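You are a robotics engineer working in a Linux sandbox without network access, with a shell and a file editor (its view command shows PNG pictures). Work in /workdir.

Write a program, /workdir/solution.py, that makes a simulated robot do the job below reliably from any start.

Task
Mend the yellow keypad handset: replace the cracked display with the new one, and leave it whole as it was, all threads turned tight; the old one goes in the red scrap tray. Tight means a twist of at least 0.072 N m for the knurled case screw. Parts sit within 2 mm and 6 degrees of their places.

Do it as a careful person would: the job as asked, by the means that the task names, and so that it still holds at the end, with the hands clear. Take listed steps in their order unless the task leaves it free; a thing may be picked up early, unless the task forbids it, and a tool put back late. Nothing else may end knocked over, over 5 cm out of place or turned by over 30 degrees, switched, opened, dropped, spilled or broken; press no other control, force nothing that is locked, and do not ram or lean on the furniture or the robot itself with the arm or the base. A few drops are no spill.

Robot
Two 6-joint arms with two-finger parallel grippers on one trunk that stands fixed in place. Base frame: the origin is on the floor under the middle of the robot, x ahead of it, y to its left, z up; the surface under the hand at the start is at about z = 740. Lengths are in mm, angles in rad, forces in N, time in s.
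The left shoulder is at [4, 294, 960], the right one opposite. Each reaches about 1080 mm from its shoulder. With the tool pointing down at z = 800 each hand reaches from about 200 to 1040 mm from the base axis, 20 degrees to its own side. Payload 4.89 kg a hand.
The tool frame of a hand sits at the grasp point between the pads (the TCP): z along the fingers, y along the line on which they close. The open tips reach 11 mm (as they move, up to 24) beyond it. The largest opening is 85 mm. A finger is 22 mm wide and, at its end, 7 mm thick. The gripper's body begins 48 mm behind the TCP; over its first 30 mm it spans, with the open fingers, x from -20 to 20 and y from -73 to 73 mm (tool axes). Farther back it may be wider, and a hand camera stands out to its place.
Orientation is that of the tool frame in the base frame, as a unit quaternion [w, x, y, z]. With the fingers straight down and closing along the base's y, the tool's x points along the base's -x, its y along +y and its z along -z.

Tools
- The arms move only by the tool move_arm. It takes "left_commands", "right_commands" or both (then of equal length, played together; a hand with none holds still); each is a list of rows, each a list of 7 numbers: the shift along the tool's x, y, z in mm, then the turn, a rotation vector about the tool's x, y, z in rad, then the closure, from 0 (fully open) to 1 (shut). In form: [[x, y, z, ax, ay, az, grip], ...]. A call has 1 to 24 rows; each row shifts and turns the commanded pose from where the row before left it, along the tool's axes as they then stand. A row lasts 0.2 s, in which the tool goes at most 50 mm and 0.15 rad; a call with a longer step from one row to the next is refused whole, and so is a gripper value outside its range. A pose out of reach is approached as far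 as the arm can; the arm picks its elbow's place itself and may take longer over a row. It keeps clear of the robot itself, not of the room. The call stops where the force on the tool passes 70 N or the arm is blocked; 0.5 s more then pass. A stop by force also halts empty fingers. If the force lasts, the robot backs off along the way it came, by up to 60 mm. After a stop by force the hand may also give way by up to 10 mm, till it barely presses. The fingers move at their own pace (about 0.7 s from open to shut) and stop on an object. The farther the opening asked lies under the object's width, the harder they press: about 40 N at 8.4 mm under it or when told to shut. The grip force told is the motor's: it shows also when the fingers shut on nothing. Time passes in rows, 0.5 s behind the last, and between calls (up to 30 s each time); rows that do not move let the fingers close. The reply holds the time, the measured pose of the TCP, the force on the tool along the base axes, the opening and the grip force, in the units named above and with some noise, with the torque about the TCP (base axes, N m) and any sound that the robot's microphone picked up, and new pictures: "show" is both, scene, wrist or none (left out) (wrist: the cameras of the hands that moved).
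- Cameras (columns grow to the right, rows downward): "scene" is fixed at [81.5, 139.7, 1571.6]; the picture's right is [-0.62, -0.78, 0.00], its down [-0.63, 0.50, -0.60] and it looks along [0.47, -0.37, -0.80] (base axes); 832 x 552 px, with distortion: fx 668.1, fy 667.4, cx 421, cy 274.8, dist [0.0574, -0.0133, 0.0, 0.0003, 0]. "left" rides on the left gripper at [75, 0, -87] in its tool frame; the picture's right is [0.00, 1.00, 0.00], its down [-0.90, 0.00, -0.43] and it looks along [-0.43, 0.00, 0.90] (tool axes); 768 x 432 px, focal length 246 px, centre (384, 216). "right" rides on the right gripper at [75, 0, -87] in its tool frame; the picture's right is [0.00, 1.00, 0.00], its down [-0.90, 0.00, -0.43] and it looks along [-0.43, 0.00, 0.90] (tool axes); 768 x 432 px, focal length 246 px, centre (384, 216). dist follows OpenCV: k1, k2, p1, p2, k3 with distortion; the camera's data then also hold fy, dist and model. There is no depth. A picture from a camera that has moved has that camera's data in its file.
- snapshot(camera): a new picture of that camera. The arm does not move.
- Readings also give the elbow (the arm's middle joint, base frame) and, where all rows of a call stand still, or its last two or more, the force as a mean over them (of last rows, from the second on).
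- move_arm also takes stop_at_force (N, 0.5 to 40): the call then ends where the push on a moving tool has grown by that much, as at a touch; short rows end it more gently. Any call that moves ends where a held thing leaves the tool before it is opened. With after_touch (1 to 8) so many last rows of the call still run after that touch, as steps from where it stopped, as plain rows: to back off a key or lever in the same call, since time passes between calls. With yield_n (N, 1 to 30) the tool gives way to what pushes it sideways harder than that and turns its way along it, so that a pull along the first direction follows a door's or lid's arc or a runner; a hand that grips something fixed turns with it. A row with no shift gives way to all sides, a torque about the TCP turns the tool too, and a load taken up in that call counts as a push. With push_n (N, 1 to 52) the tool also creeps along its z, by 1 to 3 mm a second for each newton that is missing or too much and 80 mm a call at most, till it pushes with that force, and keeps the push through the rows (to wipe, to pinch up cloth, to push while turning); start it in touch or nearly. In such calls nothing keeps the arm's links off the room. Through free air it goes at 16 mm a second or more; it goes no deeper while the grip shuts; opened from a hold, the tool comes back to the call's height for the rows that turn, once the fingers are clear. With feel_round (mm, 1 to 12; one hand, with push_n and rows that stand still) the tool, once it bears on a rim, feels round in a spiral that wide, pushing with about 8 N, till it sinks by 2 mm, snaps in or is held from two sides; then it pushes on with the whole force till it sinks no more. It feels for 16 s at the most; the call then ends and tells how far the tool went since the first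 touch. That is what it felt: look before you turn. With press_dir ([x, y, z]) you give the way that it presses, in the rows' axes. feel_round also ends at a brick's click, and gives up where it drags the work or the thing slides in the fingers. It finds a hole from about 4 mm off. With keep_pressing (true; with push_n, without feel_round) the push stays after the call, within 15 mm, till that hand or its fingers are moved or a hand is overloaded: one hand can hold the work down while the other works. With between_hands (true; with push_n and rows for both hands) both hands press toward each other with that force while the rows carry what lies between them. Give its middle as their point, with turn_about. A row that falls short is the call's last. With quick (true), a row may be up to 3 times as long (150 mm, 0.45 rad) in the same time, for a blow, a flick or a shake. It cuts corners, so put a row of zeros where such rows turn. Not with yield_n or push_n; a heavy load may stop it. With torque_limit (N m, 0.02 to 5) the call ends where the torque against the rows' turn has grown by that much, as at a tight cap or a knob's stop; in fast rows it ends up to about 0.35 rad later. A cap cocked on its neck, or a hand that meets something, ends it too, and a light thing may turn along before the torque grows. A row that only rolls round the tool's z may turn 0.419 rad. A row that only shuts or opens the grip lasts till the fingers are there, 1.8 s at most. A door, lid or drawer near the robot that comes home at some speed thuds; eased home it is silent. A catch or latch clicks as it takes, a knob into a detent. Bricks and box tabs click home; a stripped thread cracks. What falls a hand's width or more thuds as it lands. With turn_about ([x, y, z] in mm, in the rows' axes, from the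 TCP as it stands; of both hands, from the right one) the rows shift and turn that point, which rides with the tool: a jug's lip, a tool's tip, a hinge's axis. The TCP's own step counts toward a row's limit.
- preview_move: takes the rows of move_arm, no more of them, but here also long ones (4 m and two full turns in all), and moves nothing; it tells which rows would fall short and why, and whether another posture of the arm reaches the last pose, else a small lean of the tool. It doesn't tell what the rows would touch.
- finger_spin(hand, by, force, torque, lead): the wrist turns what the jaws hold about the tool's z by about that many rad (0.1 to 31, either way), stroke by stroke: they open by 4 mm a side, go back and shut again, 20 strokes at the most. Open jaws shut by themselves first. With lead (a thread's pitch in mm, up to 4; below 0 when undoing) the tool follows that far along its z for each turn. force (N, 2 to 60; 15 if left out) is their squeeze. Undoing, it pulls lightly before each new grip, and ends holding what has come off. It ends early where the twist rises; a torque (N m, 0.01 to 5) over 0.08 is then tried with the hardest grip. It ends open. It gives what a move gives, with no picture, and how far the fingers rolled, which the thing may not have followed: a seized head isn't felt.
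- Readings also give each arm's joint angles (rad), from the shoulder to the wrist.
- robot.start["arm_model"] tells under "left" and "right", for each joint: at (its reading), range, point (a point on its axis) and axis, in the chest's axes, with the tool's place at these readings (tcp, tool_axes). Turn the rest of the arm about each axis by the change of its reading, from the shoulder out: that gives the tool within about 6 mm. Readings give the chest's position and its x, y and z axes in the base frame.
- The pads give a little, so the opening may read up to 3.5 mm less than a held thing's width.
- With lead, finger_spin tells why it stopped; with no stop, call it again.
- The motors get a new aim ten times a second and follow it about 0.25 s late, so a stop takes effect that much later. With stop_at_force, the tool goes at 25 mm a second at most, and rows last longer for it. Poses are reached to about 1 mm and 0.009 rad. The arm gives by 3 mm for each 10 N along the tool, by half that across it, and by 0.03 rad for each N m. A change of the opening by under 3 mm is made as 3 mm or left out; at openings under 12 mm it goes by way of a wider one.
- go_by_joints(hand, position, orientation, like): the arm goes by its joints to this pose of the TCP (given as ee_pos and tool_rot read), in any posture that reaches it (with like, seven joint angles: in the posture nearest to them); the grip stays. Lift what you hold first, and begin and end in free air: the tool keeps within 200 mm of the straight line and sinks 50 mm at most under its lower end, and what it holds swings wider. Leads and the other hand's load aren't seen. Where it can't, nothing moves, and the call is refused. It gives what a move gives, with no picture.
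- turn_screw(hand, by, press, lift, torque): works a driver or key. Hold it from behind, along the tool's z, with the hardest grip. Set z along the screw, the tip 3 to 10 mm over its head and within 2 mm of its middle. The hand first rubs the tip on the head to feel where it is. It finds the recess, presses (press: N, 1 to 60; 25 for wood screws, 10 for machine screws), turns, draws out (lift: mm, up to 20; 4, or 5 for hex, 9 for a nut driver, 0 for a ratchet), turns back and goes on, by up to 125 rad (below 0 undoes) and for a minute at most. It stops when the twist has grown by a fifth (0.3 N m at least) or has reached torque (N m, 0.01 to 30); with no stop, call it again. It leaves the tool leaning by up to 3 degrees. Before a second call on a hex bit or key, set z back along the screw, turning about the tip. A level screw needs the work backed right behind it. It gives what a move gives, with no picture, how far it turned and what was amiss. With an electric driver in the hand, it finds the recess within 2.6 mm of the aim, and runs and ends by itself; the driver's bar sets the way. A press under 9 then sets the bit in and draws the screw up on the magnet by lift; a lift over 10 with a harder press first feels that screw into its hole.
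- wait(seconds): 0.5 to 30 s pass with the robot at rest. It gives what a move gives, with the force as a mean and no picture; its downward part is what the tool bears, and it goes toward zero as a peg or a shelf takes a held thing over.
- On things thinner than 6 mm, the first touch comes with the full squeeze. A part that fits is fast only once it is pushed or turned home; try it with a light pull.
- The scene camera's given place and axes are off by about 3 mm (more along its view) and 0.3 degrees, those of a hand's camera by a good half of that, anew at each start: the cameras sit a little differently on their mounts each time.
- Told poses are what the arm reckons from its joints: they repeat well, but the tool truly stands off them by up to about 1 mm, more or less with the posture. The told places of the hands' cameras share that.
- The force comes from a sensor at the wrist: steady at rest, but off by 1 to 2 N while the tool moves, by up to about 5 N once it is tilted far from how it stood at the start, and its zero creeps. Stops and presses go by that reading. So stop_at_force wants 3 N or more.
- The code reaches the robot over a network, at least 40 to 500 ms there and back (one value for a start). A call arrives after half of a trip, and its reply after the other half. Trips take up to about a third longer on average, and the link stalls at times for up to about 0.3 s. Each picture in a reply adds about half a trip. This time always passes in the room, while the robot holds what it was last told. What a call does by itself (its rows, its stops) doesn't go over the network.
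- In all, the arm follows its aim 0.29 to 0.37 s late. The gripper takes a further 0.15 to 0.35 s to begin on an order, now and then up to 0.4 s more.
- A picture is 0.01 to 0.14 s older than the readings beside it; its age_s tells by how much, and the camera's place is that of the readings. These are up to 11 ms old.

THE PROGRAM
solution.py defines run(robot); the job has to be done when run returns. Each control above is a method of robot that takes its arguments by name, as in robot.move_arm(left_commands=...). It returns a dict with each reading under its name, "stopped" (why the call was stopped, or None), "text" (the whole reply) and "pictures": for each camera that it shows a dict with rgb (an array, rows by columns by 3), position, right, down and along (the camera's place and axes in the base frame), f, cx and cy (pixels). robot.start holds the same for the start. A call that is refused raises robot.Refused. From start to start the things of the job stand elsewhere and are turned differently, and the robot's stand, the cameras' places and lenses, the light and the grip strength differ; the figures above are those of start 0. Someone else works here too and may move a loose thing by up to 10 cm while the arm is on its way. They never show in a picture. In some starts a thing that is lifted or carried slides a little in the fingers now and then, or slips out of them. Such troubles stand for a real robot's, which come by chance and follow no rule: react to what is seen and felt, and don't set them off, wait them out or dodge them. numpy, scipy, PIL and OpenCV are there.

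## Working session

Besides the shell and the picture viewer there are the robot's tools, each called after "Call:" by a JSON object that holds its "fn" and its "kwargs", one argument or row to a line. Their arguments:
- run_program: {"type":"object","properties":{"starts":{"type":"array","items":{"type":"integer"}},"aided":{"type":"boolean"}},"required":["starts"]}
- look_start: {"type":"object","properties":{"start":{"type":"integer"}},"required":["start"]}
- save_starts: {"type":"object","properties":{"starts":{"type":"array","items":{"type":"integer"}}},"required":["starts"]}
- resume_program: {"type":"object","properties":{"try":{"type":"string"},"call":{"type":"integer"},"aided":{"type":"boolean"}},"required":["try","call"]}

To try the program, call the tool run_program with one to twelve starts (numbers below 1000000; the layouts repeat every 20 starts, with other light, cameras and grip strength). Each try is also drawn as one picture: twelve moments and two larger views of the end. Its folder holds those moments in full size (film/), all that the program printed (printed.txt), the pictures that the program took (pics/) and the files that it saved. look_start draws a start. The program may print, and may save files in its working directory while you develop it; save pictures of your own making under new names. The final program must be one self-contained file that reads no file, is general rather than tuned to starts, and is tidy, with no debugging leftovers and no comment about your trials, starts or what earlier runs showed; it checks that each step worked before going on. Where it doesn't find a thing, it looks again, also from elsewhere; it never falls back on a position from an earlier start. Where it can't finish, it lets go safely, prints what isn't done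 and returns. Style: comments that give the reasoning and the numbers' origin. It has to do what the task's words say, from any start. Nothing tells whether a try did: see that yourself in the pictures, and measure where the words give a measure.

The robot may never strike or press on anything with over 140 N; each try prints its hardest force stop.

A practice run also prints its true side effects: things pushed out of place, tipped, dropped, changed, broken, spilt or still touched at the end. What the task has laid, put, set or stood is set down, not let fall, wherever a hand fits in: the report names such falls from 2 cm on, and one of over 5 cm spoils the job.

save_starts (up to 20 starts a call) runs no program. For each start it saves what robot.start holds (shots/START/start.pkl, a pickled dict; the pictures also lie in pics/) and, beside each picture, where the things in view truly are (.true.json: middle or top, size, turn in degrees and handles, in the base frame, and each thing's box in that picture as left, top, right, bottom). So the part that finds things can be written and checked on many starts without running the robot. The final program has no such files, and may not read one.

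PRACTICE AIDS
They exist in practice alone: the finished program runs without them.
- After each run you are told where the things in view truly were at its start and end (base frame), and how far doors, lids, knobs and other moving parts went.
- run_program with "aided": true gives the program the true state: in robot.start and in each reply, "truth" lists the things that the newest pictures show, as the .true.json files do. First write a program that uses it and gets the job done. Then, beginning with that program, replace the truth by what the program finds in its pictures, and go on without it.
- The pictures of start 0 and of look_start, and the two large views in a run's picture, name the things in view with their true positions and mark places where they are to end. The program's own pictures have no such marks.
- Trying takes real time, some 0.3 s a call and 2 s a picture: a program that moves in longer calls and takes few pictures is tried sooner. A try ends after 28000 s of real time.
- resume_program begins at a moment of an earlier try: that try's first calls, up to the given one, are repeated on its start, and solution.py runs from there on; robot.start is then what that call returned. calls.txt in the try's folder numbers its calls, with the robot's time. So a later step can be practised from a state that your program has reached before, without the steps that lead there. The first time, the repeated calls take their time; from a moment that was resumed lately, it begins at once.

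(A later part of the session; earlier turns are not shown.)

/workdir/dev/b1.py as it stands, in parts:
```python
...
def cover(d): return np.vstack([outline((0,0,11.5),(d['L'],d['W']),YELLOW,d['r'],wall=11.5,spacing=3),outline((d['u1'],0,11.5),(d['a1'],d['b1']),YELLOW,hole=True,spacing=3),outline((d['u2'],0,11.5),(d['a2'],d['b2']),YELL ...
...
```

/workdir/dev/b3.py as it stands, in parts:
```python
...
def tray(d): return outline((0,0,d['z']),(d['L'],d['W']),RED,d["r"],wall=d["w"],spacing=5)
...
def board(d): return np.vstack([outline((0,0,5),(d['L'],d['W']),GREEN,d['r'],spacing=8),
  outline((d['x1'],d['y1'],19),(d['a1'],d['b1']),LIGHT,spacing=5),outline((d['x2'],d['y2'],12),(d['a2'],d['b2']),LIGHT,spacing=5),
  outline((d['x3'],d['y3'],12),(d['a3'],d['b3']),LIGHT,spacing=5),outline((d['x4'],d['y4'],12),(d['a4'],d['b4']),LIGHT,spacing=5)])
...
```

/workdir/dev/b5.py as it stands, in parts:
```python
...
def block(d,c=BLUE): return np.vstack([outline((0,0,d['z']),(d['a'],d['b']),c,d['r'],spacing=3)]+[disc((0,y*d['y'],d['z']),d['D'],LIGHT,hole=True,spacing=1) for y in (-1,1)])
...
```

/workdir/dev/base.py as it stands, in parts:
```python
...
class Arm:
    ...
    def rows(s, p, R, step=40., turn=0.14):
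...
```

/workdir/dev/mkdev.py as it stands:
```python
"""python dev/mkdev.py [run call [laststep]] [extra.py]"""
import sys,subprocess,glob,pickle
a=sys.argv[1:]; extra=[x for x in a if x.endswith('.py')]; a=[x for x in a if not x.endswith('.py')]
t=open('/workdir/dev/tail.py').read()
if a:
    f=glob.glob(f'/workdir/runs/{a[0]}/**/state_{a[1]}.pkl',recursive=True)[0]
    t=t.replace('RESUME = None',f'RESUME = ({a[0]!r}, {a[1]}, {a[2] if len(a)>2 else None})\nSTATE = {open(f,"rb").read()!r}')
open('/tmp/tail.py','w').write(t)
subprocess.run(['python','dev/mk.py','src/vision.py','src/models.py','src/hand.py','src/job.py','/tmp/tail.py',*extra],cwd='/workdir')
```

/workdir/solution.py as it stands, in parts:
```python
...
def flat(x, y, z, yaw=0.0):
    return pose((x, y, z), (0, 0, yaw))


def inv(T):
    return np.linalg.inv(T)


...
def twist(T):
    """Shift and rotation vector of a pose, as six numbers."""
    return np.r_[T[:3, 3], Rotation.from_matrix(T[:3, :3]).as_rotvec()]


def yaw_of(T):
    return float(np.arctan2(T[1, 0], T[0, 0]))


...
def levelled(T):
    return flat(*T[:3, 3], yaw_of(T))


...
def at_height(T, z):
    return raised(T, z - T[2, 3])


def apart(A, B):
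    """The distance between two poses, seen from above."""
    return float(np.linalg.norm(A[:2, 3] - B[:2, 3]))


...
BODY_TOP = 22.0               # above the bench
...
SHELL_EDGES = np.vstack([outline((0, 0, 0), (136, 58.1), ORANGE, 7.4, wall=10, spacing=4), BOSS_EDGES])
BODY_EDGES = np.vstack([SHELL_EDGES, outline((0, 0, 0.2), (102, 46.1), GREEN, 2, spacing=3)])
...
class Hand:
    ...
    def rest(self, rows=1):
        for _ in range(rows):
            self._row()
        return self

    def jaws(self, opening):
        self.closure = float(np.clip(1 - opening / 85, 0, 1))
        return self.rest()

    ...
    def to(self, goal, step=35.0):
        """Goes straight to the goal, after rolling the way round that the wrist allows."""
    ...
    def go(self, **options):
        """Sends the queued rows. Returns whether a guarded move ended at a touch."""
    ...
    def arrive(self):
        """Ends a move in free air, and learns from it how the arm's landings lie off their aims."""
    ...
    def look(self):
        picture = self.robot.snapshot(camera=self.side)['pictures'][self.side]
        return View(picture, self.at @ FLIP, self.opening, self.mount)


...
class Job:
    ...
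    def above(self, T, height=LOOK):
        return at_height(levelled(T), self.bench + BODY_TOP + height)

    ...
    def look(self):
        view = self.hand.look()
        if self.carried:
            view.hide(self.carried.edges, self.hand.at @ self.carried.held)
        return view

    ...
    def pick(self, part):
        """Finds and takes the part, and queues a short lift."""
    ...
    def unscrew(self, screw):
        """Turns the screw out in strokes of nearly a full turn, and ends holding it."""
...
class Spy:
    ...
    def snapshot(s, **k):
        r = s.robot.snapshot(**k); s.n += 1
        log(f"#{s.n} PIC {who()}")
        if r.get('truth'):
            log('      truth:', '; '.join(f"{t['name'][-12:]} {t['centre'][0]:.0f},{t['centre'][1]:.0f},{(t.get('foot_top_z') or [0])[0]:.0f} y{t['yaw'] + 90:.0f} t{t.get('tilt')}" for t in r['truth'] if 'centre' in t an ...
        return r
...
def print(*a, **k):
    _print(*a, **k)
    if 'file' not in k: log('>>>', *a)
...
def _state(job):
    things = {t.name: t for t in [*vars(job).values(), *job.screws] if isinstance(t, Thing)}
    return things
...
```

View /workdir/start0/pics/000_scene.png

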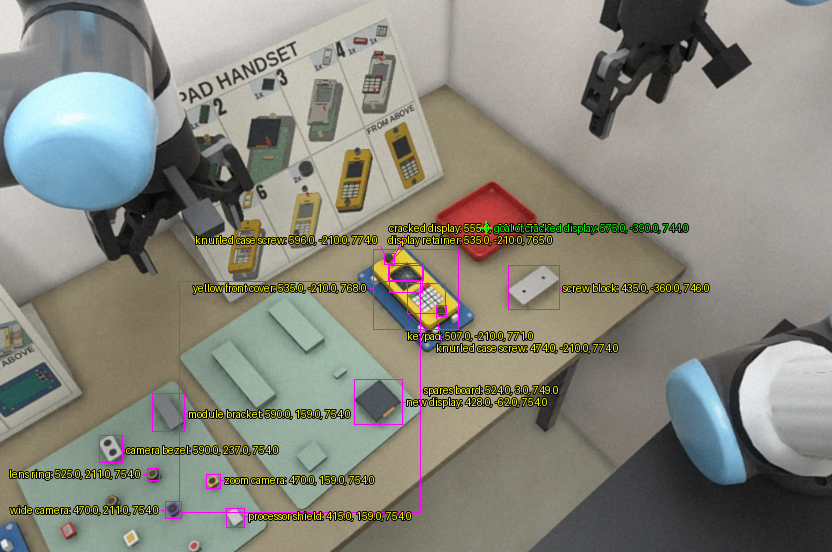

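```bash
cd /workdir; cat > dev/x_drops.py <<'EOF'
def drop(job, part, goal, share):
    hand = job.hand
    hand.to(at_height(hand.aim @ part.held, job.bench + BODY_TOP + part.carry) @ inv(part.held), 12).go()
    goal = job.above(goal, part.carry) @ inv(part.held)
    hand.to(flat(*hand.aim[:3, 3], yaw_of(goal)) if not part.period else hand.aim).go()
    hand.to(goal, 25)
    k = max(0, int(share * len(hand.rows)) - 2)
    hand.closure = 1 - (part.width + 6) / 85
    for r in hand.rows[k:]: r[6] = hand.closure
    try: hand.rest(3).go()
    except Mishap as m: print(m)
    job.carried = None
    part.at = levelled(hand.at @ part.held)
    hand.jaws(85).to(job.above(hand.aim, 100)).rest(5).go()
def survey_fallen(job, part, key):
    hand = job.hand
    x, y = hand.aim[:2, 3]
    hand.to(job.above(flat(x, y, 0), 220)).arrive()
    r = job.robot.snapshot(camera='right')
    c = [t for t in r['truth'] if key in t['name'] and 'centre' in t]
    if key == 'case screw':
        c = [t for t in c if apart(flat(*t['centre']), part.twin.at) > 8]
    if not c: print('LOST', part.name); return
    t = c[0]; x, y, z = t['centre']
    print('FALLEN', part.name, job.robot.n, t, 'H', twist(job.handset.at)[[0, 1, 5]], 'GUESS', list(map(float, twist(part.at)[[0, 1, 5]].round(2))))
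    if key == 'retainer':
        print('RIDERS', [(t['name'], t['centre'], t['yaw'], t['tilt']) for t in r['truth'] if 'centre' in t and t['name'] in ('keypad', 'earpiece') or 'earpiece' in t['name']])
    gx, gy = part.at[:2, 3]
    part.at = flat(x, y, z)
    rng = np.random.default_rng(int(x * y) % 1000)
    hand.to(job.above(flat(gx, gy, 0), 100)).arrive(); job.look()
    x, y = x + rng.uniform(-2, 2), y + rng.uniform(-2, 2)
    for yaw in (np.pi / 2, -np.pi / 2, 0):
        hand.to(job.above(flat(x, y, 0, yaw))).arrive(); job.look()
def run(robot):
    robot = Spy(robot)
    job = Job(robot)
    seed = int(abs(sum(robot.start['right_ee_pos']) * 1000 + robot.start['pictures']['scene']['rgb'].sum()))
    rng = np.random.default_rng(seed)
    steps = job.steps()
    steps[0][1](); steps[1][1]()
    pickle.dump(dict(bench=job.bench, mount=job.hand.mount, things={n: (t.at, t.edges) for n, t in _state(job).items()}), open('state_999.pkl', 'wb'))
    try:
        for s in job.screws:
            job.unscrew(s)
            drop(job, s, job.block.at @ flat(0, 20 * np.sign(s.seat[0, 3]), 0), rng.uniform(0.1, 1))
            survey_fallen(job, s, 'case screw')
        job.pick(job.cover); drop(job, job.cover, job.board.at @ job.cover.stand, rng.uniform(0.35, 1)); survey_fallen(job, job.cover, 'cover')
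        job.handset.edges = SHELL_EDGES
        job.pick(job.retainer)
        side = job.board.at @ job.retainer.stand if apart(job.cover.at, job.handset.at) > 170 else job.handset.at @ flat(0, -110, 0)
        drop(job, job.retainer, side, rng.uniform(0.3, 1)); survey_fallen(job, job.retainer, 'retainer')
        job.handset.edges = BODY_EDGES
        job.pick(job.old); drop(job, job.old, job.tray.at, rng.uniform(0.1, 0.8)); survey_fallen(job, job.old, 'cracked')
        job.pick(job.new); drop(job, job.new, job.handset.at @ job.new.seat, rng.uniform(0.2, 1)); survey_fallen(job, job.new, 'new display')
    except (Mishap, Unfinished) as m:
        print('ended', m)
EOF
python dev/mkdev.py dev/x_drops.py; python -c "import ast;ast.parse(open('solution.py').read())"; cat dev/x_reach.py; grep -l x_reach -r dev | head; ls runs | head -80 | tr '\n' ' '; cat runs/050_start52/printed.txt | cut -c1-200 | head -60
```

```text
def _exp(self):
    h = self.hand
    h.jaws(85)
    for yaw, dx, z in ((0, 30, 30), (np.pi / 2, 20, 30), (-np.pi / 2, 20, 30)):
        h.to(self.above(h.aim)).to(self.above(self.handset.at @ flat(dx, 0, 0, yaw) @ flat(20, 0, 0))).by(-10).arrive(); h.look()
Job.fit_new_display = _exp
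002_start0 003_start0 004_start0 005_start0 006_start0 007_start0 008_start0 009_start1 010_start2 011_start22 012_start22 013_start22 014_start22 015_start22 016_start22 017_start22 018_start22 019_start23 019_start24 019_start25 019_start26 020_start23 020_start27 021_start27 022_start27 023_start27 024_start27 025_start27 026_start28 026_start29 026_start30 026_start31 026_start32 026_start33 026_start34 026_start35 026_start36 026_start37 026_start38 026_start39 027_start37 028_start37 029_start37 030_start37 031_start37 032_start37 033_start34 034_start34 035_start34 036_start34 037_start34 038_start34 039_start34 040_start34 041_start34 042_start34 043_start34 044_start34 045_start37 046_start34 047_start40 047_start41 047_start42 047_start43 047_start44 047_start45 047_start46 047_start47 047_start48 047_start49 047_start52 047_start56 048_start52 049_start52 050_start52 051_start60 051_start61 051_start62 051_start63 051_start64 start [596.40 -209.50 805.90 | 0 9 -1565] F [-1.1  0.3  0.4] Tz 0.0 w 13.7
held  display 555,-210,764 y0 t0; retainer 536,-210,765 y0 t0; nt cover 536,-210,768 y0 t0; se screw 475,-210,774 y-52 t0; se screw 597,-210,781 y-39 t0; set body 535,-210,762 y0 t0
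raised [596.50 -209.60 808.50 | 0 9 -1565] F [-1.2 -0.7  0.3] Tz -0.02 w 13.7
open [596.50 -209.60 808.40 | 0 9 -1565] F [-1.35 -0.57  0.08] Tz -0.01 w 24.8
open  display 555,-210,764 y0 t0; retainer 536,-210,765 y0 t0; nt cover 536,-210,768 y0 t0; se screw 474,-210,774 y-52 t0; se screw 596,-210,778 y-43 t0; set body 535,-210,762 y0 t0
up  display 555,-210,764 y0 t0; retainer 536,-210,765 y0 t0; nt cover 536,-210,768 y0 t0; se screw 474,-210,774 y-52 t0; se screw 596,-210,778 y-43 t0; set body 535,-210,762 y0 t0
```

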